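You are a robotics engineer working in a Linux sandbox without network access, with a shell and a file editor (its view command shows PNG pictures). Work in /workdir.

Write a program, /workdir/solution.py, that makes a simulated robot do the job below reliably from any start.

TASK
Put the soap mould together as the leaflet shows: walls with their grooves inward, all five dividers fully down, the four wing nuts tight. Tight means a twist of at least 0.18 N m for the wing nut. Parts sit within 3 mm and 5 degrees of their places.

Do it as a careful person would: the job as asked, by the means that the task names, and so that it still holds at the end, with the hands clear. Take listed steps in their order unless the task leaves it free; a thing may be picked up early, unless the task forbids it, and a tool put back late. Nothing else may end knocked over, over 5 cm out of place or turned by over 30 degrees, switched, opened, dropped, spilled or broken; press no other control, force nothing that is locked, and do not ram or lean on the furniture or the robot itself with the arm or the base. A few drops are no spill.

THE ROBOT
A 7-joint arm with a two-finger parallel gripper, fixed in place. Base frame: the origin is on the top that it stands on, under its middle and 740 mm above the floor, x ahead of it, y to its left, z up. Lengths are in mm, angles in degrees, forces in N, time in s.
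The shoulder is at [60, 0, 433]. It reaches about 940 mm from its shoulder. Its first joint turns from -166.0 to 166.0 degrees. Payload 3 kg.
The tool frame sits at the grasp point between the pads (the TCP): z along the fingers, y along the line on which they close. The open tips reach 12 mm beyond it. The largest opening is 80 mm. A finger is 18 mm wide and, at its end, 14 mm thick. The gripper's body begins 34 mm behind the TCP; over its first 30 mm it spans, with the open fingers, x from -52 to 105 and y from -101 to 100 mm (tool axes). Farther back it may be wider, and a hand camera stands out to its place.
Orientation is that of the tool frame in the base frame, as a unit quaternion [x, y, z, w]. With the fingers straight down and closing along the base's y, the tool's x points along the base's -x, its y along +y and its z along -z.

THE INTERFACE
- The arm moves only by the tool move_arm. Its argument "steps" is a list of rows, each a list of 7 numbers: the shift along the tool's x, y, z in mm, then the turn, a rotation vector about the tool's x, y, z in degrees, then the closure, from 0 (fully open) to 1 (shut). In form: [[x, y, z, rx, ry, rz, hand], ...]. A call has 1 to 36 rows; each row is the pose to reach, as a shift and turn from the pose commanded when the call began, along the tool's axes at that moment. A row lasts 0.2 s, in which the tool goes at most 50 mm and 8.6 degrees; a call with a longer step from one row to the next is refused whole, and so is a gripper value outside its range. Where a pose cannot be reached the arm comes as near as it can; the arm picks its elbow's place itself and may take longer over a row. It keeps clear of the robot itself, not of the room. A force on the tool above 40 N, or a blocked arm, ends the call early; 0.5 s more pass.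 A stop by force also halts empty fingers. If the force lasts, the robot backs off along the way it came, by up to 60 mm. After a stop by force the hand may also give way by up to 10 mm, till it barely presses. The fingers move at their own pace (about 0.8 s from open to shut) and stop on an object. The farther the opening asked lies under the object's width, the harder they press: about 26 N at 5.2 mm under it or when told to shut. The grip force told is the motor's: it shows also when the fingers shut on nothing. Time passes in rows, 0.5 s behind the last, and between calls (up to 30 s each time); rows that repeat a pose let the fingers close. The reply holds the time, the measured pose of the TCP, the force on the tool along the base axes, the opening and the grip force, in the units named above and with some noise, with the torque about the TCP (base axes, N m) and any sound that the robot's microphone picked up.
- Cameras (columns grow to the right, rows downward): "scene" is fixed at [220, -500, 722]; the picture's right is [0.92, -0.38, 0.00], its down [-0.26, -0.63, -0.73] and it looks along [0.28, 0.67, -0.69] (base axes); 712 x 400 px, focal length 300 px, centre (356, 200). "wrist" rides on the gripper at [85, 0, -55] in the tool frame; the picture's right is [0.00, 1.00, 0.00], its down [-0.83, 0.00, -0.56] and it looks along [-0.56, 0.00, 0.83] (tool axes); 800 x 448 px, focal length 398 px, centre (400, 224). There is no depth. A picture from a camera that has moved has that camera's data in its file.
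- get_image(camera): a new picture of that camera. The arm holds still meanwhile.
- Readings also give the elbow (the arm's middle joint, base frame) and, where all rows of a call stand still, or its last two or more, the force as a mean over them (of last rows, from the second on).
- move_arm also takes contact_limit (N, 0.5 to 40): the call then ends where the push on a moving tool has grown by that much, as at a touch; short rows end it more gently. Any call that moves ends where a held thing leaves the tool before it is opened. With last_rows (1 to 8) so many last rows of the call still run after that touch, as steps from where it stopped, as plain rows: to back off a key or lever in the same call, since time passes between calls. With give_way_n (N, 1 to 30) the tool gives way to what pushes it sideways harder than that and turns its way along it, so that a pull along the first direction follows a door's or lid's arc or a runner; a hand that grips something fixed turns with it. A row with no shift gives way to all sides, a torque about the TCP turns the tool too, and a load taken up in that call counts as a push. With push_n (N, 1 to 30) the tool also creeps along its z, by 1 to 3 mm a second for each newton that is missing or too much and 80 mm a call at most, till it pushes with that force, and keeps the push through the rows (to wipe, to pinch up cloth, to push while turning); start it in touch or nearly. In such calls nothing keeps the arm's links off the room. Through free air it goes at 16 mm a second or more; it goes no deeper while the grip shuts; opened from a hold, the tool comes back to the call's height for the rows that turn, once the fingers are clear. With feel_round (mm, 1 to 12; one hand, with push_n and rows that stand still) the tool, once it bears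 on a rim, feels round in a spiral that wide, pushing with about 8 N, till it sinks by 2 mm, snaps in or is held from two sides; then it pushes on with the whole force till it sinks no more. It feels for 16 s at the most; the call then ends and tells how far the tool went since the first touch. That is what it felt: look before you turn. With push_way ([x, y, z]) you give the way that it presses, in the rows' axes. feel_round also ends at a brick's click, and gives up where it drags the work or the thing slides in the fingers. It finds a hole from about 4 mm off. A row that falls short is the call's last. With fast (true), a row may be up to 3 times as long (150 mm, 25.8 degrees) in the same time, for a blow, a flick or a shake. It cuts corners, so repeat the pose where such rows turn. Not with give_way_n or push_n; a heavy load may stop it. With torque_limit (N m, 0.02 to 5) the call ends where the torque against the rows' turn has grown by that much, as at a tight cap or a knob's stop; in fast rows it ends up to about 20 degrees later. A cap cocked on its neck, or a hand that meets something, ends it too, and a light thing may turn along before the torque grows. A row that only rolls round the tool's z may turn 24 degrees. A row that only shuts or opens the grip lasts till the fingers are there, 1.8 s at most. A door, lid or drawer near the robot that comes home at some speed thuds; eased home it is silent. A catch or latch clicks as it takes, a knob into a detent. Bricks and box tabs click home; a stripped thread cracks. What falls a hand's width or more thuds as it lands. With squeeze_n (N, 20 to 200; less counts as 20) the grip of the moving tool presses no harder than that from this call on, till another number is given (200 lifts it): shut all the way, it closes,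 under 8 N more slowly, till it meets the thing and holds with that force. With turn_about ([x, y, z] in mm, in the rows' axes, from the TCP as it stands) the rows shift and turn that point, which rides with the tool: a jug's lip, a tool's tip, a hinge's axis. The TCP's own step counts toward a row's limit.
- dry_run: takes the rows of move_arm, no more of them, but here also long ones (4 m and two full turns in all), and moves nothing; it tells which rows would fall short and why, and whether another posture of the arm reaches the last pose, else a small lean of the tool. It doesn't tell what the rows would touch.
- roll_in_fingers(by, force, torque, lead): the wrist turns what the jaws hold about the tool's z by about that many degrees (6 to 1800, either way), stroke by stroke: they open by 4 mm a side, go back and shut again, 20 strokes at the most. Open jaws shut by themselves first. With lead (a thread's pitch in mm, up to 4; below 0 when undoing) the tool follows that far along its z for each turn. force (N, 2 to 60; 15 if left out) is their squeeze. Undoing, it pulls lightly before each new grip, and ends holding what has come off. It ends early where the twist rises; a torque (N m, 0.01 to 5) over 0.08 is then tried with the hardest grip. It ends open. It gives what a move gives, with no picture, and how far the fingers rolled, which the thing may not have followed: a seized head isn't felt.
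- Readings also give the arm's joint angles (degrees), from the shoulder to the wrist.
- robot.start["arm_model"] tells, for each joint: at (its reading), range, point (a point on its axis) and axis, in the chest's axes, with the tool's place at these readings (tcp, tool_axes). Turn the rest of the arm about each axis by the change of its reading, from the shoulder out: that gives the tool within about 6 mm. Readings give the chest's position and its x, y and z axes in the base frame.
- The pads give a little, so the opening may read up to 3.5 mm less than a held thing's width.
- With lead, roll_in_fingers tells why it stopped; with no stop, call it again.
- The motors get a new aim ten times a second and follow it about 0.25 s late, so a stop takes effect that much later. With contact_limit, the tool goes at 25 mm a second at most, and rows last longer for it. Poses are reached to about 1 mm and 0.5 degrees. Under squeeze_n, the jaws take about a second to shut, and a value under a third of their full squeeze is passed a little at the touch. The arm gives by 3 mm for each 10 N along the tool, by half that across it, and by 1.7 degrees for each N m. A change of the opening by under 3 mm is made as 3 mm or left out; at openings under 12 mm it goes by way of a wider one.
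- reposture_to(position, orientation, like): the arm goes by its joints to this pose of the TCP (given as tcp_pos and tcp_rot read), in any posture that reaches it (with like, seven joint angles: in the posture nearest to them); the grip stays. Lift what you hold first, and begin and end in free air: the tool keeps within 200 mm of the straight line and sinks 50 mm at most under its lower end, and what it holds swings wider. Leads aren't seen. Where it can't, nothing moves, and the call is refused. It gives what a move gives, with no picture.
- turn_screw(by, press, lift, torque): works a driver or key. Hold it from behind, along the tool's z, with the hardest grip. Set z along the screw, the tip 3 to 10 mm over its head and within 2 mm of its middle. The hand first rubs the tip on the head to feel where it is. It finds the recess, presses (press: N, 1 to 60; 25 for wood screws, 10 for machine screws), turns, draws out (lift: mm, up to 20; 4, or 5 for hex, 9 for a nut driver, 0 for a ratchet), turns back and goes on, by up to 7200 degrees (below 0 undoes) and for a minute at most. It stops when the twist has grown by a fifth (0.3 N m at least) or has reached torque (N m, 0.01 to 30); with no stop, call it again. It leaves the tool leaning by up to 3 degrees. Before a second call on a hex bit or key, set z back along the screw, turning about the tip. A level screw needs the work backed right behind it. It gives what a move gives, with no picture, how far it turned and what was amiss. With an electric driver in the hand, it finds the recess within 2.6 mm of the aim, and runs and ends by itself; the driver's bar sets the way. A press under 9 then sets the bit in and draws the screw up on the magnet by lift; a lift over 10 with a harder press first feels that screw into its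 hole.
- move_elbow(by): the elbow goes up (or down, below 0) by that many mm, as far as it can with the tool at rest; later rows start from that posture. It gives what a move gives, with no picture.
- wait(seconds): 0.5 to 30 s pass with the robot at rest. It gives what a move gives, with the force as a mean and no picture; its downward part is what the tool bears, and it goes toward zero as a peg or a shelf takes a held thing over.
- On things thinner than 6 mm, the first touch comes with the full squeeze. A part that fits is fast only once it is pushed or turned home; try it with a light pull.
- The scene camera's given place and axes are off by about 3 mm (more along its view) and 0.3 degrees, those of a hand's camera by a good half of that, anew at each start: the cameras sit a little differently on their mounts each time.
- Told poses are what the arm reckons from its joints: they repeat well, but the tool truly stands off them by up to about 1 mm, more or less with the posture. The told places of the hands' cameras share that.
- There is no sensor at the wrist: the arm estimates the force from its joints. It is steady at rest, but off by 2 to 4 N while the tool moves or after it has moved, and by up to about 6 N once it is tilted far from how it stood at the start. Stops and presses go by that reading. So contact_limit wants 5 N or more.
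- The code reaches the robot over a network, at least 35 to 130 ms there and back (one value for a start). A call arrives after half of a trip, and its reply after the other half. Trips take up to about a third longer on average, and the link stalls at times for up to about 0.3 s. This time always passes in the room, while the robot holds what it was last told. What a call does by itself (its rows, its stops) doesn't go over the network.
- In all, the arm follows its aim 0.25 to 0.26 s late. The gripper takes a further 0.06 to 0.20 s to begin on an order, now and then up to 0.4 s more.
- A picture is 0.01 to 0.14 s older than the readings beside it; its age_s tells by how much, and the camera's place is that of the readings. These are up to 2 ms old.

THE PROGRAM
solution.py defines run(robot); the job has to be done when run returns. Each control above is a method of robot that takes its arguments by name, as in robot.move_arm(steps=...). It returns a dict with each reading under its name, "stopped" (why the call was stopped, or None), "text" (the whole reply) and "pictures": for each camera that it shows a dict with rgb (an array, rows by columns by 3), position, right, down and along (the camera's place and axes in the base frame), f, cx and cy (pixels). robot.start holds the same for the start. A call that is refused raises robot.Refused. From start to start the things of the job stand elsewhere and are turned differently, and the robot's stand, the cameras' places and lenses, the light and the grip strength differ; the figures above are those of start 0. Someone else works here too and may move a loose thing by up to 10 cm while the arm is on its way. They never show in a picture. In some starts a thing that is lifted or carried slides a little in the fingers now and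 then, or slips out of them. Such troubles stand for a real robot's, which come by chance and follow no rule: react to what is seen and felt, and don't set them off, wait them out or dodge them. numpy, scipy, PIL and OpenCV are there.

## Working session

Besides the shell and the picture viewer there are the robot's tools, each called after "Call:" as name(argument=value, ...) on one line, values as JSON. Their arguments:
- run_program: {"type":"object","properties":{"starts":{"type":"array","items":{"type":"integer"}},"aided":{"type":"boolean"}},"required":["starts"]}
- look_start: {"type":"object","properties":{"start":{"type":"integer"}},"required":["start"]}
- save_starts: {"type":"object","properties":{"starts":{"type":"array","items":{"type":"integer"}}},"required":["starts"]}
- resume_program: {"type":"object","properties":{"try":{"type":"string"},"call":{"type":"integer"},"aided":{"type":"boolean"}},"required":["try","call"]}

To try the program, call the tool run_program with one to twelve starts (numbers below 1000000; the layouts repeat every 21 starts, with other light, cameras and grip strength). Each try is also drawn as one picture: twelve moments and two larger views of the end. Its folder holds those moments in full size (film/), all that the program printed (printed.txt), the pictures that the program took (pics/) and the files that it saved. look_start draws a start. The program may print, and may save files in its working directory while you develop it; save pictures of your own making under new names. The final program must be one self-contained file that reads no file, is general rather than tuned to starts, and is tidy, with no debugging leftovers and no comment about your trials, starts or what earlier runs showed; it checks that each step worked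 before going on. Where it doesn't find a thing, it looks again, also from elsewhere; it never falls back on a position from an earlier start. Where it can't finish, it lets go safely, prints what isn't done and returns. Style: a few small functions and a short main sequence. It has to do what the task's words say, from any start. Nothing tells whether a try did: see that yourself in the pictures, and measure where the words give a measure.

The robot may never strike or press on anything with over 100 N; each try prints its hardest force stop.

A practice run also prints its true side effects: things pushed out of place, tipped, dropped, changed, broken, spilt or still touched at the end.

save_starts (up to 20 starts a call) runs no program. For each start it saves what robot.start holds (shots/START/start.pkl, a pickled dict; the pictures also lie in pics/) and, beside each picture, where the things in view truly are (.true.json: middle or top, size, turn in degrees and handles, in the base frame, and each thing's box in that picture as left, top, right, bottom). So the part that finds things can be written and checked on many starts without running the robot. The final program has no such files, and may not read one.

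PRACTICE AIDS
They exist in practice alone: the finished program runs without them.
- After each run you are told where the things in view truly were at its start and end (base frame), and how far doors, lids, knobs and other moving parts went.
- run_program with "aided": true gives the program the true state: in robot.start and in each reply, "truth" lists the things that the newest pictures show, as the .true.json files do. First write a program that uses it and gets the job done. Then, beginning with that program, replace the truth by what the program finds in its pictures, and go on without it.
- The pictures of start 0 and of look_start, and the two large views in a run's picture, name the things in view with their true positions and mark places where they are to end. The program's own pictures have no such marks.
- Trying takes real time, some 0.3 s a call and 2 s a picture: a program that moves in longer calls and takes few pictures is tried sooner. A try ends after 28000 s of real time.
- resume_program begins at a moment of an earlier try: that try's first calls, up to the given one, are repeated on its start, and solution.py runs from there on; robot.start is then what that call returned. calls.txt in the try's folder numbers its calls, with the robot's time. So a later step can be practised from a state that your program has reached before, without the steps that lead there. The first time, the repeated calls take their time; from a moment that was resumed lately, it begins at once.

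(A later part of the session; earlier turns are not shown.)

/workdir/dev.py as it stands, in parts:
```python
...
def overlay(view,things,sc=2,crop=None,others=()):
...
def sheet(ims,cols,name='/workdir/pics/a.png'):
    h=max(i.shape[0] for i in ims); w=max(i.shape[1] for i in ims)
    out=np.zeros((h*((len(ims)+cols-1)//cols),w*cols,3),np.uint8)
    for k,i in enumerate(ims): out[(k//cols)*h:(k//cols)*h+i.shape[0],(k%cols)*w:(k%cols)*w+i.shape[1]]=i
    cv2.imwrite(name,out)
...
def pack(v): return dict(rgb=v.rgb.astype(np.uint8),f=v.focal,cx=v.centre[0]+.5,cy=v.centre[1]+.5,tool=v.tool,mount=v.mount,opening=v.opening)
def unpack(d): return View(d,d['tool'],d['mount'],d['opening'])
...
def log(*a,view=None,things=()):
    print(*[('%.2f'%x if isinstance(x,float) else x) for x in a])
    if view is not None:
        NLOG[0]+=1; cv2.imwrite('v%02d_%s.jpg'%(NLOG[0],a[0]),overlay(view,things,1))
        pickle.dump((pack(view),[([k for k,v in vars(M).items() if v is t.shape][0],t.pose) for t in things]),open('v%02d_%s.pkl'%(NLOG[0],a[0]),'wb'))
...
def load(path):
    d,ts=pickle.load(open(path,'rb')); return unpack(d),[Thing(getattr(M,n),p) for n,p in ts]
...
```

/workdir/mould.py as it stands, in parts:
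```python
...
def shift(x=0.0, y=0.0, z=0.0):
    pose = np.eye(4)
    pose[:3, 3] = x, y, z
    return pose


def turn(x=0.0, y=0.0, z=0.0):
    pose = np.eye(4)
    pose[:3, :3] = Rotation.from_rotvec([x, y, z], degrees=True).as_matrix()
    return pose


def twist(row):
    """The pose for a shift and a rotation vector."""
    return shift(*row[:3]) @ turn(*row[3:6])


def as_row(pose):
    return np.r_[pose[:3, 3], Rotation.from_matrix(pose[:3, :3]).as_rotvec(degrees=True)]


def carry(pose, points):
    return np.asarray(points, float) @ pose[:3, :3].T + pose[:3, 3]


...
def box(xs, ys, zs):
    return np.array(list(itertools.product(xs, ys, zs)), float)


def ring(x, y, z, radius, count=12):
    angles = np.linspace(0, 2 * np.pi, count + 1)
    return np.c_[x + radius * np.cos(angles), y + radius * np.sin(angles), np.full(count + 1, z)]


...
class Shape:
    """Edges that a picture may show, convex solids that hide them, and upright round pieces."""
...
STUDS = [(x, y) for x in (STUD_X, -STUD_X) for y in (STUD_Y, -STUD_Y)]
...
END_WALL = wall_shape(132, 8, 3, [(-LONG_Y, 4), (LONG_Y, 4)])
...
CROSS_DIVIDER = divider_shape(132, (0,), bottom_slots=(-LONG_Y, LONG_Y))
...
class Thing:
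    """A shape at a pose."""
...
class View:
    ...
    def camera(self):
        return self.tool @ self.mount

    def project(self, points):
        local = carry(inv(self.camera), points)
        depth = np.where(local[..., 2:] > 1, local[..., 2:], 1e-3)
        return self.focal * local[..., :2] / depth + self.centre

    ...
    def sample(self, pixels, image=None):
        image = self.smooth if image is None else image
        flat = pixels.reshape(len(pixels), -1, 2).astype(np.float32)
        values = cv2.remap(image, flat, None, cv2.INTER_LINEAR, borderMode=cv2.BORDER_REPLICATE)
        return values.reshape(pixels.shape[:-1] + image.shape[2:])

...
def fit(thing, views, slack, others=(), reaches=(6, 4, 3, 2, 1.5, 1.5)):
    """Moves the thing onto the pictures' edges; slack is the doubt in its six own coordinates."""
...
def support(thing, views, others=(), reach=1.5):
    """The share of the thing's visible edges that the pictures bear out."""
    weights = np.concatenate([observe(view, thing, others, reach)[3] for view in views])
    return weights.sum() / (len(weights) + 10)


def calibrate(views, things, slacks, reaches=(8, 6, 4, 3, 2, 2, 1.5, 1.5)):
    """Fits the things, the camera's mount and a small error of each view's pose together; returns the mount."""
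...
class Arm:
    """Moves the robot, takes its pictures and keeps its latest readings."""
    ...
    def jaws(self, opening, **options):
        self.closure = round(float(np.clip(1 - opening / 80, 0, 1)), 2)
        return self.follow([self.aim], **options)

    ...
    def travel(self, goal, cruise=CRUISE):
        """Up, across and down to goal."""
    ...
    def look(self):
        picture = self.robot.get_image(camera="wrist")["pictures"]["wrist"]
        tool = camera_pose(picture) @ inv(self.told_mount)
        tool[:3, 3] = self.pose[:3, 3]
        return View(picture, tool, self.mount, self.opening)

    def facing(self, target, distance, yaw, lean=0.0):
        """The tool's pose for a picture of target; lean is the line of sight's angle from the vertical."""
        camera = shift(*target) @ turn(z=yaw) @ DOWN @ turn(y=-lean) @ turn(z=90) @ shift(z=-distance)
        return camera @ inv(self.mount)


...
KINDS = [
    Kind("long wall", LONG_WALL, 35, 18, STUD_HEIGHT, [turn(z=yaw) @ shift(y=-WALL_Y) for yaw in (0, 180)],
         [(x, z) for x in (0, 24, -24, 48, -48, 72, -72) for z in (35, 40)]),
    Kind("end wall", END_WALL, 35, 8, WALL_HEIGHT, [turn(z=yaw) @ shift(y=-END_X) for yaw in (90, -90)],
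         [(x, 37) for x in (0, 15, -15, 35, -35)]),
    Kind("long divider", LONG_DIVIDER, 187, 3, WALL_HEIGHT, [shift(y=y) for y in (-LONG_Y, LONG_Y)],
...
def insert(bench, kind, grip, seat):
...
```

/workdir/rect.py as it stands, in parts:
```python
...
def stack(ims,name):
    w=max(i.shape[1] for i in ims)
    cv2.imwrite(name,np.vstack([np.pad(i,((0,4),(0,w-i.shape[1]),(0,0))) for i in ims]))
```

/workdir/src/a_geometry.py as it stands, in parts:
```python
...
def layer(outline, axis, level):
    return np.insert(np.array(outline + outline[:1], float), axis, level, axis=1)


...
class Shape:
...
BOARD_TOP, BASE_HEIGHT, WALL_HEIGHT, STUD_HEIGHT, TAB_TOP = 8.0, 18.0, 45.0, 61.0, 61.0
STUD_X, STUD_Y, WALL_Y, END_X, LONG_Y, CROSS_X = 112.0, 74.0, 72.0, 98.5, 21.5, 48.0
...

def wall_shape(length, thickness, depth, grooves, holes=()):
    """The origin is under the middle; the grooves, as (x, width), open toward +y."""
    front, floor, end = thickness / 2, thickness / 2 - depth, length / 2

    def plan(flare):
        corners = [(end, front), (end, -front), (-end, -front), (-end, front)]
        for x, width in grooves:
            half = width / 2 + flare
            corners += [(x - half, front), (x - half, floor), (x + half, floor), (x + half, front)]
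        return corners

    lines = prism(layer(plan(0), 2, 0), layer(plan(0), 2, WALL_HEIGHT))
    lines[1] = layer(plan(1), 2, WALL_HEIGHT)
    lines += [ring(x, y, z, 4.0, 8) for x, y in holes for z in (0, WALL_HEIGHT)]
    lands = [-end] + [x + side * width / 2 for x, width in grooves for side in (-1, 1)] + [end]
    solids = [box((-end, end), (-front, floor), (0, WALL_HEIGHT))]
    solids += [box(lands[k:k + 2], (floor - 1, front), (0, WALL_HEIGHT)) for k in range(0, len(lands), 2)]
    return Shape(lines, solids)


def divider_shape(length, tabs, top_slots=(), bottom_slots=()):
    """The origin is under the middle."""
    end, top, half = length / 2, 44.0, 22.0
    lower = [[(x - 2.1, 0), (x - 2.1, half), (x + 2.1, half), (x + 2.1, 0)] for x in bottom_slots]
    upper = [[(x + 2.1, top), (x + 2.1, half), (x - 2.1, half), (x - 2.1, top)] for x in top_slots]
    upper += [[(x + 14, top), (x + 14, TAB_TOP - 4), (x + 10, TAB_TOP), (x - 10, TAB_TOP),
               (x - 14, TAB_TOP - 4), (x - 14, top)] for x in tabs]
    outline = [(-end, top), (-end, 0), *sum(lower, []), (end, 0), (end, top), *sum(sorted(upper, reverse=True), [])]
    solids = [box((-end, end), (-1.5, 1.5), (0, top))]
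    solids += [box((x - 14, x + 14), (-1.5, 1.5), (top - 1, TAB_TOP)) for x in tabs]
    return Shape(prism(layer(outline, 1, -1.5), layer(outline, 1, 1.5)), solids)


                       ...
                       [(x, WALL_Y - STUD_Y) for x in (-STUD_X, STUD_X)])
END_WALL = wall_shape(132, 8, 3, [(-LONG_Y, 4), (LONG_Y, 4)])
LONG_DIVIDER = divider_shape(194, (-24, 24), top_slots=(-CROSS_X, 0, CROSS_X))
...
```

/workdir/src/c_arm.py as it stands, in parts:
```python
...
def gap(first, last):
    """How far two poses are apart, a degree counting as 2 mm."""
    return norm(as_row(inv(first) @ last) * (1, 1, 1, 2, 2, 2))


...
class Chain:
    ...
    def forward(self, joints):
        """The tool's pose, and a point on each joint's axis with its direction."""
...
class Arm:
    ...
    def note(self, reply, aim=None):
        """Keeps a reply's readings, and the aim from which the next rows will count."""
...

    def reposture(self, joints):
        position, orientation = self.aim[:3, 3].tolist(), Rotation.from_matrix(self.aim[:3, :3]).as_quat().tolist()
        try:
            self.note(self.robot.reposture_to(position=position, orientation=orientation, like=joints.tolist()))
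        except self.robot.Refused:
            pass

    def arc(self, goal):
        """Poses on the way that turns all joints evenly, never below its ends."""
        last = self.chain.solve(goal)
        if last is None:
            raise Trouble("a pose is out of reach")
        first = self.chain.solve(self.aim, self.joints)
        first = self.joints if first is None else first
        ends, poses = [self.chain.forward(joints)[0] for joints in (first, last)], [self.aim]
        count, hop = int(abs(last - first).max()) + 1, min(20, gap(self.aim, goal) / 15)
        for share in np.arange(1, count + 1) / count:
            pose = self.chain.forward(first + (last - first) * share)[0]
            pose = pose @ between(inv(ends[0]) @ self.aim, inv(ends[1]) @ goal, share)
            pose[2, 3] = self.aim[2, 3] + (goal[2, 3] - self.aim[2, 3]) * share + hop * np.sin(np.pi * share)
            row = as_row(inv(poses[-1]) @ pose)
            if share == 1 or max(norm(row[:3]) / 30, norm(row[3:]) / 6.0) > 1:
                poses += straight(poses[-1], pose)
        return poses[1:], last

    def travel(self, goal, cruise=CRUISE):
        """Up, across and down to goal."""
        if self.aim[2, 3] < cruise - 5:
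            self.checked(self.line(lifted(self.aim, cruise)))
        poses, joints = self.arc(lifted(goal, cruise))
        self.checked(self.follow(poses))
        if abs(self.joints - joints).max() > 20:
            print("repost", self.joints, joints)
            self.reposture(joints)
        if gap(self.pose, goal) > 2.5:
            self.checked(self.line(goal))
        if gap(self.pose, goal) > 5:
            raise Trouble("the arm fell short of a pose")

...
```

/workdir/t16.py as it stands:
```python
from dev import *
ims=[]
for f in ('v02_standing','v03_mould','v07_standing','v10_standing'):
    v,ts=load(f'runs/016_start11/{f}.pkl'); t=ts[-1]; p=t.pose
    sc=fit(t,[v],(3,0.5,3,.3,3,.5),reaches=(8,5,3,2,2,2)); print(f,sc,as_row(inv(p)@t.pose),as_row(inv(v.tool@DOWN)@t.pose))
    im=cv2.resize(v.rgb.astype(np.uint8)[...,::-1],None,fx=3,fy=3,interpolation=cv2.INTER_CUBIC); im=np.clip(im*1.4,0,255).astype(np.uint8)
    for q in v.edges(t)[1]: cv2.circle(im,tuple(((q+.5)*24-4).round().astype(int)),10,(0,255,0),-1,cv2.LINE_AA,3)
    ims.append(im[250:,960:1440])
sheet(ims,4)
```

View /workdir/pics/a.png

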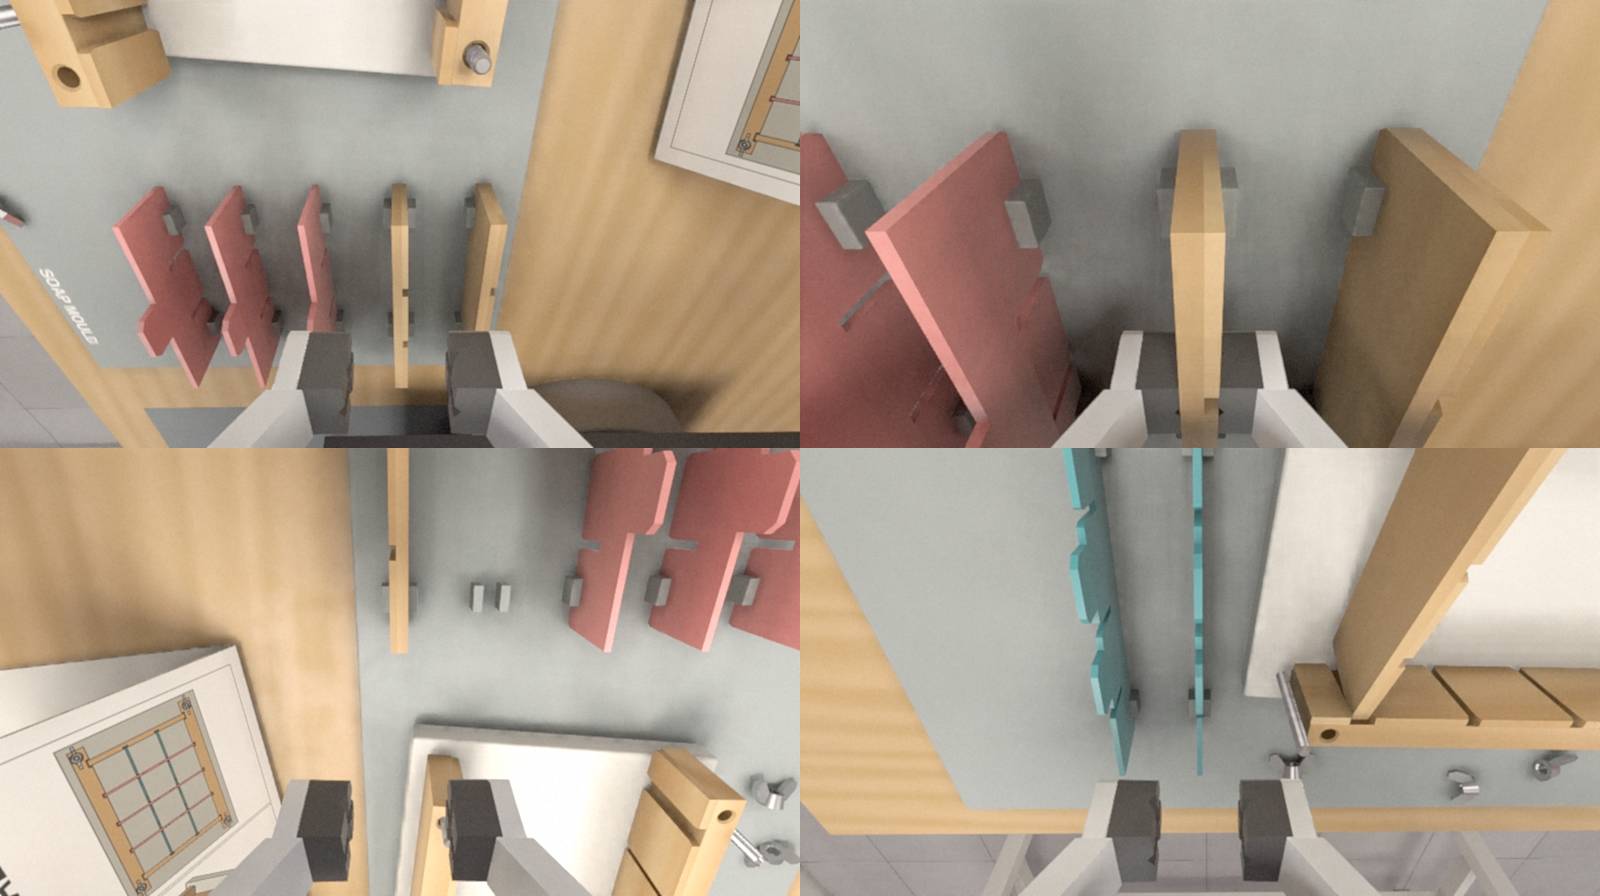

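```bash
cd /workdir && python3 - <<'EOF'
from dev import *
v,_=load(f'runs/016_start11/v07_standing.pkl'); v6,_=load(f'runs/016_start11/v06_pregrasp.pkl'); v9,_=load(f'runs/016_start11/v09_pregrasp.pkl')
ims=[]
for sh,P,x in ((CROSS_DIVIDER,shift(245,211,8),66),(END_WALL,shift(245,115,8)@turn(z=180),-66)):
    t=Thing(sh,P); print(fit(t,[v,v6,v9],(2,2,.5,.5,.1,1)),t.pose[:3,3])
    y=np.sign(carry(inv(t.pose),v.camera[:3,3])[1])*(1.5 if sh is CROSS_DIVIDER else 4)
    xs,zs=np.meshgrid(np.arange(-15,5,.04)*np.sign(x)+x,np.arange(15,-5,-.04))
    im=v.sample(v.project(carry(t.pose,np.stack([xs,xs*0+y,zs],-1))),v.rgb)[...,::-1]; im=((im/255)**.6*255).astype(np.uint8).copy()
    im[::25,::5]=im[::5,::25]=(0,255,0); im[375,::2]=im[::2,375]=(0,0,255); ims.append(im)
sheet(ims,2)
EOF
```

```text
0.5275617521960622 [244.62 210.71   7.83]
0.659640116429275 [244.93 114.78   8.4 ]
```

View /workdir/pics/a.png

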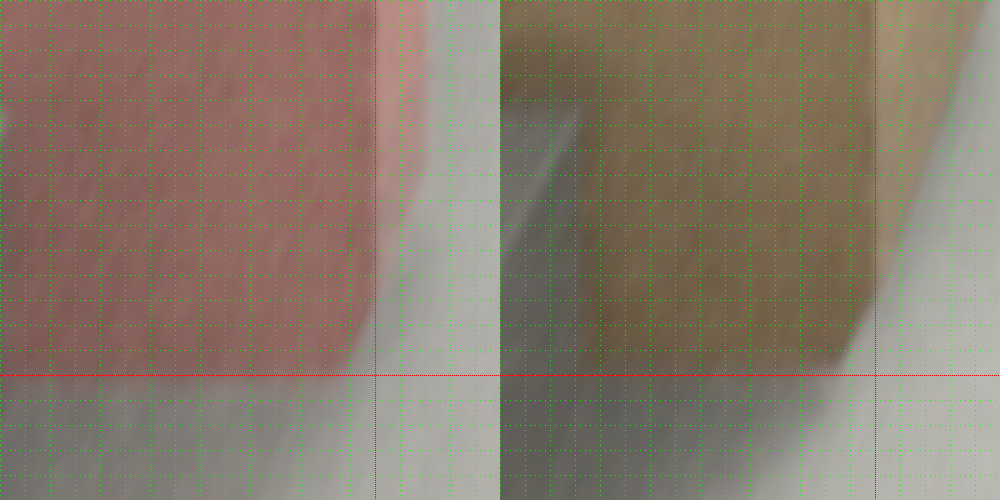

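```bash
cd /workdir && python3 - <<'EOF'
p='src/a_geometry.py'; s=open(p).read()
s=s.replace("def wall_shape(length, thickness, depth, grooves, holes=()):","def wall_shape(length, thickness, depth, grooves, holes=(), lead=0):")
s=s.replace("""    lines[1] = layer(plan(1), 2, WALL_HEIGHT)
""","""    lines[1] = layer(plan(1), 2, WALL_HEIGHT)
    for upright in lines[2:6]:
        upright[0, 2] = lead
    corners = lines[0][:4]
    tapered, raised = corners - corners * (lead / length, 0, 0), corners + (0, 0, lead)
    lines[0] = np.vstack([tapered[0], raised[:2], tapered[1:3], raised[2:], tapered[3], lines[0][4:-1], tapered[0]])
""")
s=s.replace("[(-LONG_Y, 4), (LONG_Y, 4)])","[(-LONG_Y, 4), (LONG_Y, 4)], lead=3)")
s=s.replace("""    outline = [(-end, top), (-end, 0), *sum(lower, []), (end, 0), (end, top), *sum(sorted(upper, reverse=True), [])]
""","""    outline = [(-end, top), (-end, 3), (1.5 - end, 0), *sum(lower, []), (end - 1.5, 0), (end, 3), (end, top)]
    outline += sum(sorted(upper, reverse=True), [])
""")
open(p,'w').write(s)
p='src/c_arm.py'; s=open(p).read()
old=s[s.index("    def reposture("):s.index("    def arc(")]
s=s.replace(old,"")
s=s.replace("""        if abs(self.joints - joints).max() > 20:
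            print("repost", self.joints, joints)
            self.reposture(joints)
""","""        if self.reply["elbow"][2] < self.chain.forward(joints)[1][3, 2] - 5:
            log("elbow", self.joints, joints, self.reply["elbow"], self.chain.forward(joints)[1][3])
            self.note(self.robot.move_elbow(by=200), self.aim)
            log("  now", self.joints, self.reply["elbow"], gap(self.pose, self.aim))
""")
open(p,'w').write(s)
s=open('dev.py').read()
s=s.replace("    print(*[('%.2f'%x if isinstance(x,float) else x) for x in a])","    open('log.txt','a').write(' '.join(('%.2f'%x if isinstance(x,float) else str(x)[:(16 if 'force on the tool changed' in str(x) else 300)]) for x in a)+'\\n')")
open('dev.py','w').write(s)
EOF
python3 t16.py
```

```text
v02_standing 0.7687016381722164 [ 0.    0.05  0.02  0.07 -0.01 -0.  ] [  0.86   0.14 -35.28  -0.01  -0.39  -0.04]
v03_mould 0.6949799814598602 [ 0.   -0.02  0.   -0.01  0.01 -0.  ] [  1.09   0.07 -35.3   -0.04  -0.55  -0.07]
v07_standing 0.8396263617428401 [-0.98 -0.02 -0.99 -0.    1.06 -0.01] [ 16.63   0.1  -36.82   0.03  -0.53  -0.04]
v10_standing 0.817185456914938 [ 0.17  0.02  0.09  0.02 -0.19 -0.01] [  7.82  -0.01 -35.74 -18.96   0.18 178.94]
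```

Call:
run_program(starts=[11], aided=true)

```text
start 11: the program crashed; ended at 248 s after 164 calls; force stops 0; side effects: none; picture: runs/017_start11/film.png
truly, at the start (base frame, mm): long wall middle [825.0, 225.0, 31.0], turned -90.0 degrees; end wall middle [245.0, 163.0, 31.0], turned -180.0 degrees; long wall middle [770.0, 225.0, 31.0], turned -90.0 degrees; end wall middle [245.0, 115.0, 31.0], turned -180.0 degrees; long divider middle [718.0, 225.0, 39.0], turned -90.0 degrees; long divider middle [673.0, 225.0, 39.0], turned -90.0 degrees; cross divider middle [245.0, 211.0, 39.0], turned 180.0 degrees; cross divider middle [245.0, 256.0, 39.0], turned -180.0 degrees; cross divider middle [245.0, 301.0, 39.0], turned -180.0 degrees; wing nut middle [422.0, 358.0, 14.0], turned -96.0 degrees; wing nut middle [479.0, 379.0, 14.0], turned 109.0 degrees; wing nut middle [608.0, 354.0, 13.0], turned 1.0 degrees; wing nut middle [298.0, 402.0, 13.0], turned -123.0 degrees; soap mould board middle [500.0, 250.0, 10.0], turned -180.0 degrees; mould base middle [500.0, 195.0, 48.0], turned 180.0 degrees; leaflet middle [542.0, -54.0, 133.0], turned -174.0 degrees
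truly, at the end (base frame, mm): long wall middle [501.0, 268.0, 51.0], turned -180.0 degrees; end wall middle [600.0, 196.0, 51.0], turned 90.0 degrees; long wall middle [501.0, 124.0, 51.0], turned 0.0 degrees; end wall middle [402.0, 196.0, 51.0], turned -90.0 degrees; long divider middle [501.0, 218.0, 59.0], turned 0.0 degrees; long divider middle [501.0, 175.0, 59.0], turned 0.0 degrees; cross divider middle [501.0, 196.0, 59.0], turned 90.0 degrees; cross divider middle [245.0, 256.0, 39.0], turned 180.0 degrees; cross divider middle [245.0, 301.0, 39.0], turned 180.0 degrees; wing nut middle [422.0, 359.0, 14.0], turned -96.0 degrees; wing nut middle [479.0, 378.0, 14.0], turned 109.0 degrees; wing nut middle [608.0, 354.0, 13.0], turned 1.0 degrees; wing nut middle [298.0, 402.0, 13.0], turned -123.0 degrees; mould base middle [500.0, 195.0, 48.0], turned -180.0 degrees; soap mould board middle [500.0, 250.0, 10.0], turned 180.0 degrees; leaflet middle [542.0, -54.0, 133.0], turned -174.0 degrees
mount [ 0.78 -0.3   1.21  0.06 -0.12  0.26]
Traceback (most recent call last):
  File "solution.py", line 8, in run
    grip,seat=take(b,k,p,seats if k.shape is LONG_WALL else seats[:1]); seats=[x for x in seats if norm(x[:3,3]-seat[:3,3])>1]
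              ~~~~^^^^^^^^^^^^^^^^^^^^^^^^^^^^^^^^^^^^^^^^^^^^^^^^^^^^
  File "/workdir/mould.py", line 855, in take
    arm.travel(grasp.way(part)[0])
    ~~~~~~~~~~^^^^^^^^^^^^^^^^^^^^
  File "/workdir/mould.py", line 551, in travel
    poses, joints = self.arc(lifted(goal, cruise))
                    ~~~~~~~~^^^^^^^^^^^^^^^^^^^^^^
  File "/workdir/mould.py", line 533, in arc
    raise Trouble("a pose is out of reach")
mould.Trouble: a pose is out of reach
```

```bash
cd /workdir/runs/017_start11 && cat log.txt
```

```text
elbow [ 30.4  57.9 -18.1  72.8  19.3  52.4  98.7] [ 17.58  56.07   0.    73.45   0.01  50.49 107.58] [340.1, 135.0, 534.9] [353.62  93.15 541.14]
  now [ 22.5  56.3  -6.8  73.5   7.2  50.7 104.3] [349.0, 109.0, 540.0] 0.29
pregrasp long wall 0.80 [-0.22  0.05 -0.46 -0.06  0.23  0.04]
closed 17.90 [-1.3  1.   1.9] [ 0.11  0.21  0.44 -0.06  0.1  -0.13]
standing 0.77 [ 0.6   0.39 -0.48  0.08 -0.19  0.17]
lifted 17.90 [-0.1 -0.8 -0.4]
held 0.73 [ 0.92  0.07 -0.15 -0.04 -0.37 -0.01]
mould 0.73 [ 1.27  0.93  0.13 -0.   -0.    0.02]
settled 3 [  0.06   0.29 -64.71  -0.11  -0.13   0.04] [0.4 2.3 0.2]
down None [  0.9   -0.31 -55.11  -0.11  -0.13  -0.08] [ 0.7 -0.2  0.2]
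down None [  0.58  -0.51 -19.51   0.    -0.13   0.04] [-2.1 -1.5  0.7]
down None [ 0.58 -0.12 -3.61  0.   -0.02  0.04] [-2.5 -1.4  1. ]
down stopped in row 1 [ 0.36 -0.12 -1.41  0.   -0.02  0.04] [-0.6 -0.9  1.7]
pregrasp long wall 0.80 [-0.13  0.04 -0.58 -0.11  0.2   0.03]
closed 17.90 [-1.1 -1.3  1.6] [-0.09 -0.1  -0.15 -0.08  0.2  -0.05]
lifted 17.90 [ 0.2 -0.4 -0.4]
elbow [ -14.1   36.    40.5  129.4  -48.    30.7 -115.9] [  31.26   26.25   -0.    132.78   -0.09   20.98 -148.67] [302.0, -5.9, 652.1] [242.49 110.94 680.13]
  now [  11.6   27.8   17.   132.1  -21.7   22.6 -133.5] [268.0, 67.1, 676.1] 0.73
held 0.77 [ 1.05  0.11 -0.51 -0.   -0.71 -0.11]
mould 0.66 [-0.65 -0.48  1.34 -0.01 -0.02 -0.13]
settled 1 [  0.71  -0.2  -65.1   -0.07   0.19   0.01] [ 0.1 -0.2 -0.4]
down stopped in row 1 [  0.41   0.1  -57.8   -0.07  -0.16   0.01] [-0.5 -1.1  0.6]
pregrasp end wall 0.76 [-0.46  0.23  0.06 -0.04  0.12 -0.  ]
closed 8.00 [-0.5 -0.4  2.2] [-0.28  0.05  0.09 -0.15 -0.35 -0.  ]
standing 0.82 [ 0.24  0.14  0.15  0.08 -0.01 -0.03]
lifted 8.00 [ 0.  -0.3  0. ]
held 0.80 [ 0.34  0.09 -0.28  0.05  0.08 -0.03]
mould 0.62 [-0.19  0.56  0.28  0.01  0.07  0.17]
settled 0 [ -0.21  -0.12 -48.7   -0.25   0.12  -0.06] [-0.8 -1.1 -0.4]
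down None [  0.2    0.39 -39.4    0.16  -0.12   0.1 ] [-0.6  0.1  1.2]
down None [  0.21  -0.21 -20.4    0.16  -0.12   0.1 ] [-0.4 -0.3  1.4]
down None [ 0.53 -0.01 -2.9   0.16 -0.12  0.1 ] [-0.2  0.   1.7]
down stopped in row 1 [-0.07  0.29 -0.    0.16 -0.12  0.1 ] [0.9 0.  2.3]
pregrasp end wall 0.73 [ 0.17 -0.02  0.15  0.01  0.02 -0.02]
closed 8.00 [-0.6  0.4  2.3] [-0.16 -0.33  0.32  0.11  0.06 -0.01]
standing 0.82 [-0.07  0.36  0.34  0.14 -0.06 -0.03]
lifted 8.00 [-1.   1.2 -0.4]
held 0.77 [-0.07 -0.05 -0.24  0.   -0.04 -0.03]
mould 0.68 [ 0.1   0.12  0.12 -0.02 -0.   -0.04]
settled 6 [ 10.22   0.6  -48.17   0.28   0.09   0.09] [ 0.1 -0.8  1.5]
down None [  8.05  -0.   -37.49   0.28   0.09   0.09] [-0.6 -1.1  1.7]
down None [  4.01   0.28 -19.94   0.2    0.01   0.08] [0.5 0.2 1.9]
down None [ 0.72  0.57 -2.55 -0.12 -0.32 -0.03] [-0.9  0.7  1.1]
down None [-0.54 -0.34  0.04 -0.04 -0.24 -0.02] [-0.9 -0.1  5.7]
elbow [ 40.3  43.5 -21.6 101.4  23.4  39.7  95.9] [ 20.15  40.59  -0.   102.43   0.01  36.99 110.16] [288.1, 153.1, 610.0] [311.57  92.44 619.54]
  now [ 33.5  41.9 -14.2 102.   15.4  38.2 100.7] [296.8, 131.9, 614.9] 0.50
pregrasp long divider 0.80 [-0.26  0.48 -0.    0.32  0.03 -0.01]
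closed 3.00 [-2.3  0.5  3.2] [-0.24  0.12  0.3   0.15 -0.19 -0.01]
standing 0.76 [-2.81 -0.01  0.41 -0.21  0.75 -0.05]
lifted 3.00 [ 0.3 -0.8  0. ]
held 0.70 [ 0.54  0.06  0.75 -0.02 -1.05  0.  ]
mould 0.65 [ 0.31 -0.44 -0.08  0.06 -0.01 -0.  ]
settled 2 [  0.56  -0.17 -48.5    0.02   0.06  -0.09] [0.  1.2 0.2]
down None [  0.96  -0.57 -38.19   0.13   0.06  -0.09] [ 0.3 -0.4  0.6]
down None [ -0.08  -0.08 -20.     0.13   0.06  -0.09] [-0.4  0.9 -0.3]
down None [ 0.39 -0.38 -2.69  0.13 -0.05 -0.09] [-1.1 -0.9  1.2]
down None [-0.74  0.22 -1.01 -0.1  -0.74  0.13] [-1.8 -1.9  9.1]
elbow [ 30.8  48.2 -14.1  89.8  15.   44.1 100.4] [ 18.88  46.83   0.    90.58   0.01  42.6  108.88] [317.8, 131.1, 584.0] [331.24  92.85 589.26]
  now [ 30.9  48.1 -14.1  90.   14.9  44.  100.3] [318.0, 131.1, 585.1] 0.45
pregrasp long divider 0.76 [-0.26  0.19 -0.01  0.32 -0.    0.05]
closed 3.00 [ 0.3 -1.2  2.4] [-0.17  0.12  0.09  0.08  0.08 -0.11]
standing 0.73 [-1.21  0.1   0.1  -0.11  0.33  0.07]
lifted 3.00 [-1.4  0.   0.5]
held 0.72 [ 0.78  0.07  0.23  0.   -1.02  0.  ]
mould 0.60 [ 0.24  0.23 -0.1  -0.14 -0.01 -0.02]
settled 3 [  0.59  -0.01 -48.92  -0.02  -0.01  -0.12] [-0.4 -1.2  1.3]
down None [  0.21   0.31 -39.03  -0.02  -0.01  -0.12] [-0.7 -0.9  1.8]
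down None [  0.27  -0.25 -20.12  -0.02  -0.01  -0.12] [-1.9 -0.9  1. ]
down None [-0.04  0.2  -3.03 -0.02 -0.01 -0.12] [-0.2 -0.1  0.5]
down None [-0.88  0.7  -0.94 -0.14 -0.7  -0.  ] [-2.4 -0.7  6.9]
pregrasp cross divider 0.75 [-0.67 -0.42  0.08 -0.5   0.04 -0.15]
closed 3.00 [-0.5 -1.6  1.5] [-0.34 -0.02 -0.32 -0.04 -0.27  0.08]
standing 0.75 [-0.3   0.44 -0.61  0.39  1.23 -0.02]
lifted 3.00 [-0.4  0.   1.2]
held 0.66 [ 0.36  0.14 -0.82  0.07  0.42 -0.01]
mould 0.49 [-0.15  0.1   0.71  0.05  0.12  0.05]
settled 1 [ -0.47   0.34 -49.62  -0.01   0.1    0.07] [-0.1 -0.6  2.1]
down None [ -0.41   0.23 -39.62   0.08   0.18   0.07] [ 0.3 -0.4  1.2]
down None [ -0.19   0.11 -19.82  -0.01   0.1    0.07] [-0.2 -0.8  0.9]
down None [ 0.11  0.08 -3.32 -0.01  0.1   0.07] [-2.  -1.3  2.1]
down stopped in row 1 [ 0.03  0.18  0.58 -0.01  0.1   0.07] [-1.1 -0.7  2.2]
```

```bash
cd /workdir && tail -3 runs/017_start11/calls.txt && cat > solution.py <<'EOF'
import sys; sys.path.insert(0,'/workdir')
from dev import *
def run(robot):
    a=Arm(robot); B=shift(500,195,26); a.jaws(80); views=[]
    for x,y,yw,lean,d in ((110,70,0,20,200),(110,70,90,30,160),(110,70,180,25,200),(-110,70,90,35,170),(-110,70,0,10,200),(0,0,90,0,300),(0,0,180,10,300),(0,0,0,10,300),(100,-60,-90,10,220),(-100,-60,-60,10,220),(112,74,-90,55,150),(-112,74,-90,55,150),(112,74,-135,50,170)):
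        try: a.travel(a.facing(carry(B,(x,y,20)),d,yw,lean)); views.append(pack(a.look()))
        except Trouble as e: print(x,y,e)
    pickle.dump(views,open('views.pkl','wb'))
EOF
```

```text
162 246.1 s move_arm
163 247.2 s move_arm
164 248.2 s move_arm
```

Call:
resume_program(try="017_start11", call=163)

```text
start 11: the program crashed; ended at 247 s after 0 calls; force stops 0; side effects: none; picture: runs/018_start11/film.png
truly, at the start (base frame, mm): long wall middle [825.0, 225.0, 31.0], turned -90.0 degrees; end wall middle [245.0, 163.0, 31.0], turned -180.0 degrees; long wall middle [770.0, 225.0, 31.0], turned -90.0 degrees; end wall middle [245.0, 115.0, 31.0], turned -180.0 degrees; long divider middle [718.0, 225.0, 39.0], turned -90.0 degrees; long divider middle [673.0, 225.0, 39.0], turned -90.0 degrees; cross divider middle [245.0, 211.0, 39.0], turned 180.0 degrees; cross divider middle [245.0, 256.0, 39.0], turned -180.0 degrees; cross divider middle [245.0, 301.0, 39.0], turned -180.0 degrees; wing nut middle [422.0, 358.0, 14.0], turned -96.0 degrees; wing nut middle [479.0, 379.0, 14.0], turned 109.0 degrees; wing nut middle [608.0, 354.0, 13.0], turned 1.0 degrees; wing nut middle [298.0, 402.0, 13.0], turned -123.0 degrees; soap mould board middle [500.0, 250.0, 10.0], turned -180.0 degrees; mould base middle [500.0, 195.0, 48.0], turned 180.0 degrees; leaflet middle [542.0, -54.0, 133.0], turned -174.0 degrees
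truly, at the end (base frame, mm): long wall middle [501.0, 268.0, 51.0], turned -180.0 degrees; end wall middle [600.0, 196.0, 51.0], turned 90.0 degrees; long wall middle [501.0, 124.0, 51.0], turned 0.0 degrees; end wall middle [402.0, 196.0, 51.0], turned -90.0 degrees; long divider middle [501.0, 218.0, 59.0], turned 0.0 degrees; long divider middle [501.0, 175.0, 59.0], turned 0.0 degrees; cross divider middle [501.0, 196.0, 59.0], turned 90.0 degrees; cross divider middle [245.0, 256.0, 39.0], turned 180.0 degrees; cross divider middle [245.0, 301.0, 39.0], turned 180.0 degrees; wing nut middle [422.0, 359.0, 14.0], turned -96.0 degrees; wing nut middle [479.0, 378.0, 14.0], turned 109.0 degrees; wing nut middle [608.0, 354.0, 13.0], turned 1.0 degrees; wing nut middle [298.0, 402.0, 13.0], turned -123.0 degrees; mould base middle [500.0, 195.0, 48.0], turned -180.0 degrees; soap mould board middle [500.0, 250.0, 10.0], turned 180.0 degrees; leaflet middle [542.0, -54.0, 133.0], turned -174.0 degrees
Traceback (most recent call last):
  File "solution.py", line 4, in run
    a=Arm(robot); B=shift(500,195,26); a.jaws(80); views=[]
  File "/workdir/mould.py", line 501, in __init__
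    self.told_mount = self.mount = inv(self.pose) @ camera_pose(robot.start["pictures"]["wrist"])
                                                                ~~~~~~~~~~~~~~~~~~~~~~~^^^^^^^^^
KeyError: 'wrist'
```

```bash
cd /workdir && cat >> dev.py <<'EOF'
class Resumed:
    def __init__(s,robot,n):
        s.r=robot; st=pickle.load(open(f'/workdir/shots/{n%21}/start.pkl','rb'))
        s.start={**robot.start,**{k:st[k] for k in ('arm_model','chest position','chest axes')},'pictures':robot.get_image(camera='wrist')['pictures']}
    def __getattr__(s,n): return getattr(s.r,n)
EOF
sed -i 's/a=Arm(robot); B/a=Arm(Resumed(robot,11)); B/' solution.py
```

```text
(no output)
```

Call:
resume_program(try="017_start11", call=164)

```text
start 11: the program ran to its end; ended at 311 s after 38 calls; force stops 0; side effects: none; picture: runs/019_start11/film.png
truly, at the start (base frame, mm): long wall middle [825.0, 225.0, 31.0], turned -90.0 degrees; end wall middle [245.0, 163.0, 31.0], turned -180.0 degrees; long wall middle [770.0, 225.0, 31.0], turned -90.0 degrees; end wall middle [245.0, 115.0, 31.0], turned -180.0 degrees; long divider middle [718.0, 225.0, 39.0], turned -90.0 degrees; long divider middle [673.0, 225.0, 39.0], turned -90.0 degrees; cross divider middle [245.0, 211.0, 39.0], turned 180.0 degrees; cross divider middle [245.0, 256.0, 39.0], turned -180.0 degrees; cross divider middle [245.0, 301.0, 39.0], turned -180.0 degrees; wing nut middle [422.0, 358.0, 14.0], turned -96.0 degrees; wing nut middle [479.0, 379.0, 14.0], turned 109.0 degrees; wing nut middle [608.0, 354.0, 13.0], turned 1.0 degrees; wing nut middle [298.0, 402.0, 13.0], turned -123.0 degrees; soap mould board middle [500.0, 250.0, 10.0], turned -180.0 degrees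; mould base middle [500.0, 195.0, 48.0], turned 180.0 degrees; leaflet middle [542.0, -54.0, 133.0], turned -174.0 degrees
truly, at the end (base frame, mm): long wall middle [501.0, 268.0, 51.0], turned -180.0 degrees; end wall middle [600.0, 196.0, 51.0], turned 90.0 degrees; long wall middle [501.0, 124.0, 51.0], turned 0.0 degrees; end wall middle [402.0, 196.0, 51.0], turned -90.0 degrees; long divider middle [501.0, 218.0, 59.0], turned 0.0 degrees; long divider middle [501.0, 175.0, 59.0], turned 0.0 degrees; cross divider middle [501.0, 196.0, 59.0], turned 90.0 degrees; cross divider middle [245.0, 256.0, 39.0], turned 180.0 degrees; cross divider middle [245.0, 301.0, 39.0], turned 180.0 degrees; wing nut middle [422.0, 359.0, 14.0], turned -96.0 degrees; wing nut middle [479.0, 378.0, 14.0], turned 109.0 degrees; wing nut middle [608.0, 354.0, 13.0], turned 1.0 degrees; wing nut middle [298.0, 402.0, 13.0], turned -123.0 degrees; soap mould board middle [500.0, 250.0, 10.0], turned 180.0 degrees; mould base middle [500.0, 195.0, 48.0], turned -180.0 degrees; leaflet middle [542.0, -54.0, 133.0], turned -174.0 degrees
112 74 a pose is out of reach
```

```bash
cd /workdir && cat > t18.py <<'EOF'
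from dev import *
V=[unpack(d) for d in pickle.load(open('runs/019_start11/views.pkl','rb'))]
for v in V: v.mount=v.mount@twist([.8,-.3,1.2,.06,-.12,.27])
B=shift(500.5,195.5,28)
RIM=Shape([layer([(-131,-91),(131,-91),(131,91),(-131,91)],2,0)],[box((-131,131),(-91,91),(-18,0))])
STUD=Shape([ring(0,0,61,2.8,8)],[np.vstack([ring(0,0,z,2.9,8) for z in (0,61)])],[(0,0,(0,3.0),(61,3.0))],spacing=1.5)
ts=[Thing(k.shape,B@s) for k in KINDS for s in k.seats][:7]+[Thing(RIM,B@shift(z=-2))]+[Thing(STUD,B@shift(x,y,-1)) for x,y in STUDS]
m=calibrate(V,ts,[(1,1,2,.3,.3,.3)]*7+[(1,1,2,.1,.1,.3)]+[(1,1,2,.1,.1,0)]*4,reaches=(5,4,3,2,2,1.5,1.5,1.5))
print(as_row(inv(shift(85,0,-55.3)@turn(y=-34.2)@turn(z=90))@m))
for t in ts: print(as_row(inv(B)@t.pose),round(support(t,V,ts),2))
pickle.dump(([pack(v) for v in V],[t.pose for t in ts]),open('m19.pkl','wb'))
ims=[]
for v in V[-2:]+V[1:2]+V[3:4]: ims.append(overlay(v,ts,2)[100:800,300:1250])
sheet(ims,2)
EOF
python3 t18.py
```

```text
[ 0.27  0.89  1.7   0.03 -0.06  0.21]
[  0.23 -72.07  -0.34  -0.14  -0.     0.03] 0.69
[   0.04   72.05   -0.32    0.05    0.16 -179.97] 0.7
[99.34  0.74 -0.18 -0.04 -0.08 90.06] 0.69
[-98.66   0.71  -0.04   0.17  -0.04 -89.93] 0.72
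[  0.72 -21.21  -0.27  -0.08   0.03  -0.07] 0.65
[ 0.82 22.26 -0.25 -0.04 -0.03  0.05] 0.66
[ 0.35  0.39 -0.2   0.07  0.03 89.94] 0.7
[-0.63 -0.53 -1.69 -0.03 -0.07  0.03] 0.8
[111.4   73.59   0.5   -0.    -0.01   0.  ] 0.38
[111.68 -73.88  -1.2    0.01   0.     0.  ] 0.39
[-111.85   74.34   -0.5     0.01    0.      0.  ] 0.33
[-111.26  -73.76   -1.28    0.     -0.     -0.  ] 0.35
```

View /workdir/pics/a.png

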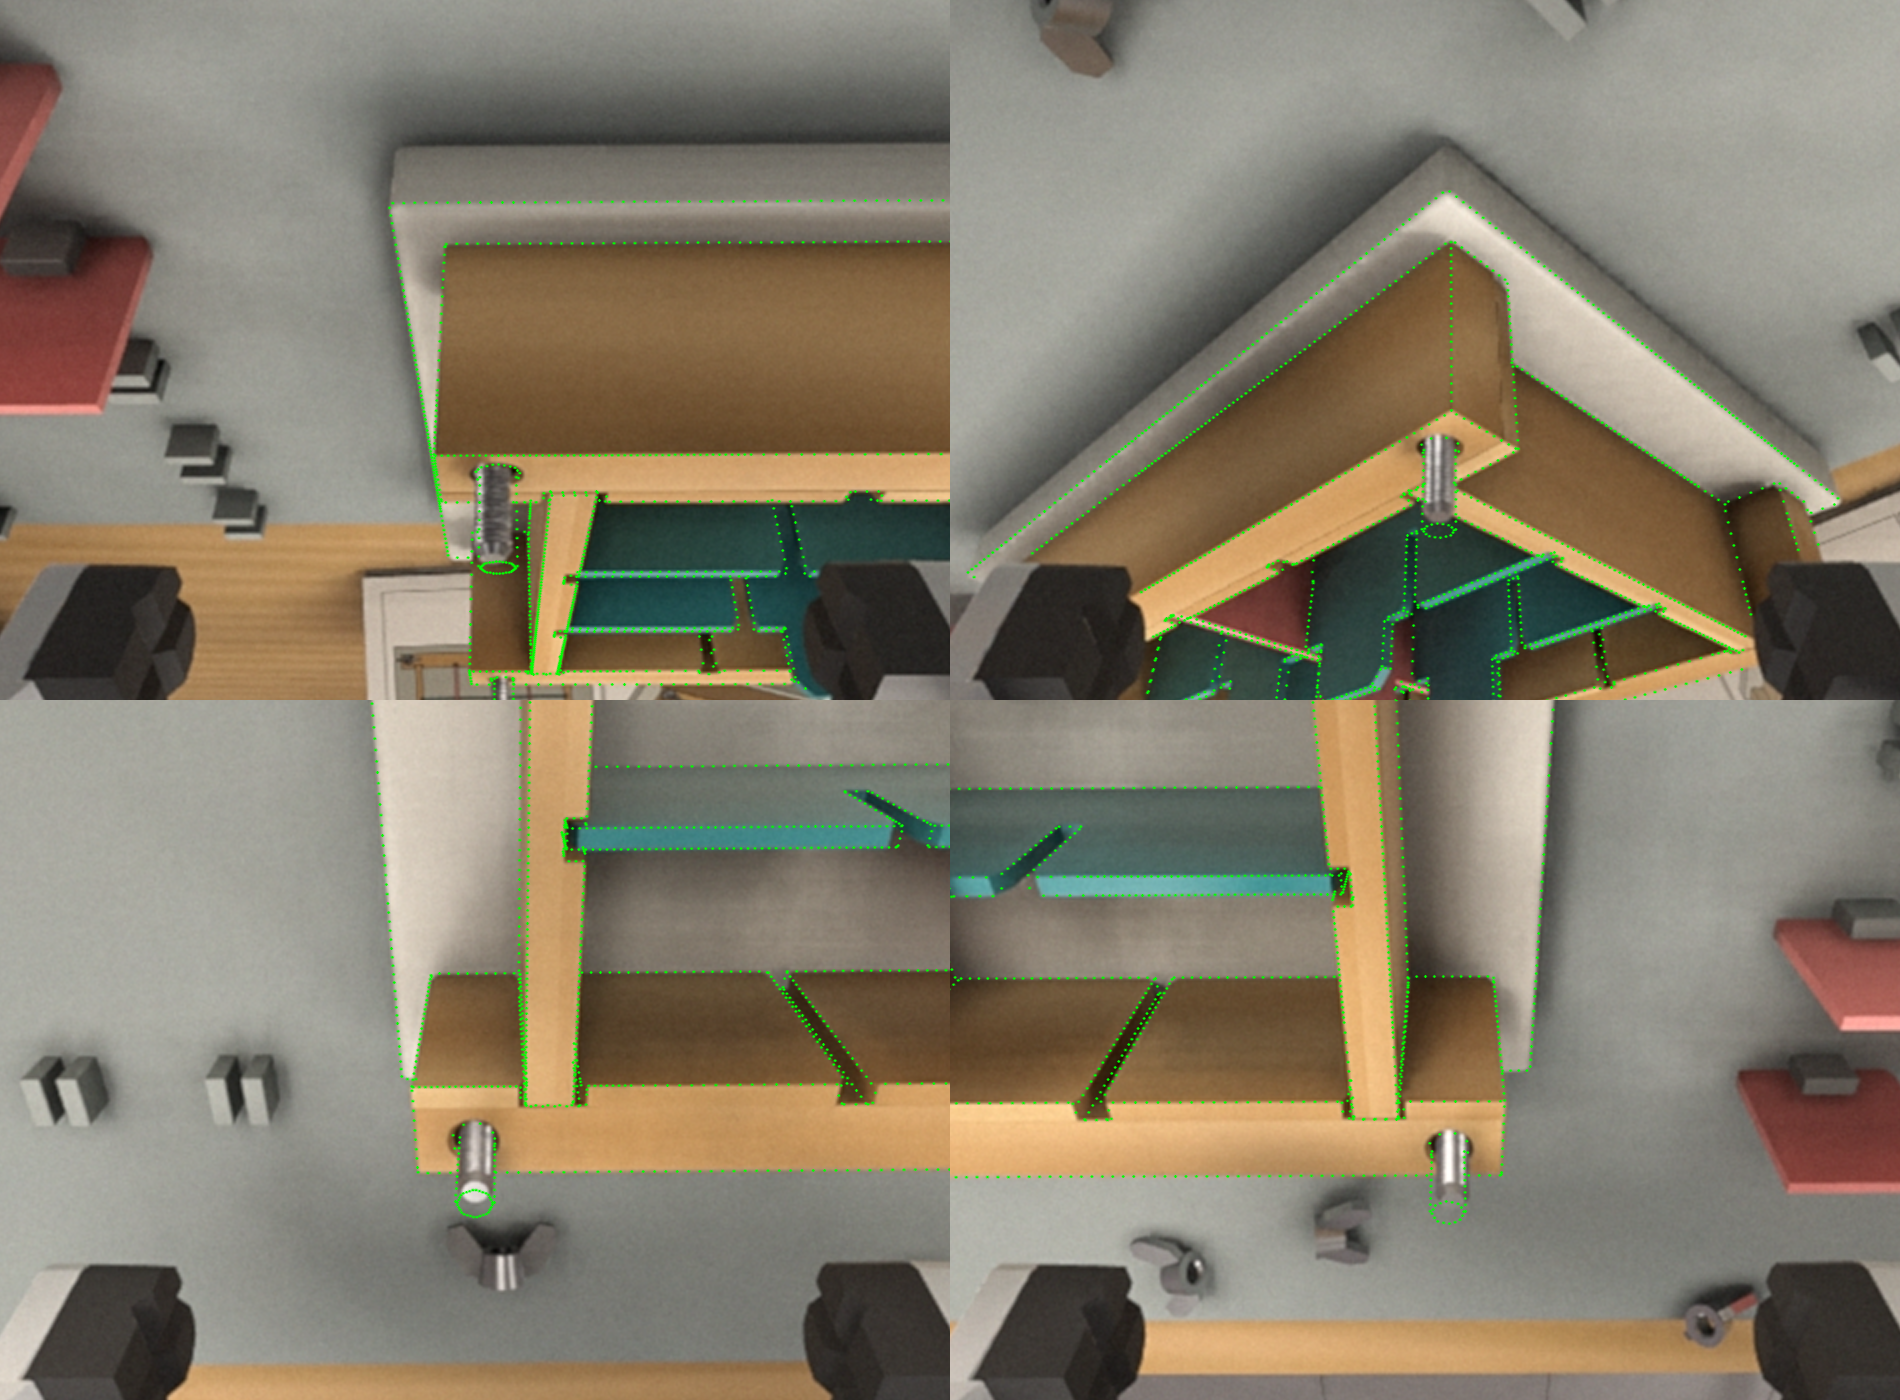

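```bash
cd /workdir && cat > t19.py <<'EOF'
from dev import *
D,P=pickle.load(open('m19.pkl','rb')); V=[unpack(d) for d in D]
ims=[]
def rectify(v,F,w,z0,z1,res=.04):
    xs,zs=np.meshgrid(np.arange(-w,w,res),np.arange(z1,z0,-res))
    im=v.sample(v.project(carry(F,np.stack([xs,xs*0,zs],-1))),v.rgb)[...,::-1]; im=((im/255)**.6*255).astype(np.uint8).copy()
    k=int(round(1/res)); im[::k,::5]=im[::5,::k]=(0,255,0); im[::5*k,::2]=(0,0,255); return im
for v,(x,y) in ((V[-2],(-112,74)),(V[-1],(112,74)),(V[1],(112,74))):
    W=P[1]; c=carry(W,(-x,-2,45)); d=v.camera[:3,3]-c; F=shift(*c)@turn(z=np.degrees(np.arctan2(d[1],d[0]))+90); print(np.degrees(np.arctan2(d[2],norm(d[:2]))))
    ims.append(rectify(v,F,6,-5,20))
v=V[1]; t=P[5]; y=np.sign(carry(inv(t),v.camera[:3,3])[1])*1.5
ims.append(rectify(v,t@shift(48,y,0),10,25,50))
im=V[-1].rgb[270:400,150:260,::-1]; ims.append(cv2.resize(((im/255)**.45*255).astype(np.uint8),None,fx=4.5,fy=4.5,interpolation=cv2.INTER_CUBIC))
h=max(i.shape[0] for i in ims); cv2.imwrite('pics/a.png',np.hstack([np.pad(i,((0,h-i.shape[0]),(0,4),(0,0))) for i in ims]))
EOF
python3 t19.py
```

```text
25.783651089380047
32.77873617286144
53.38714365776317
```

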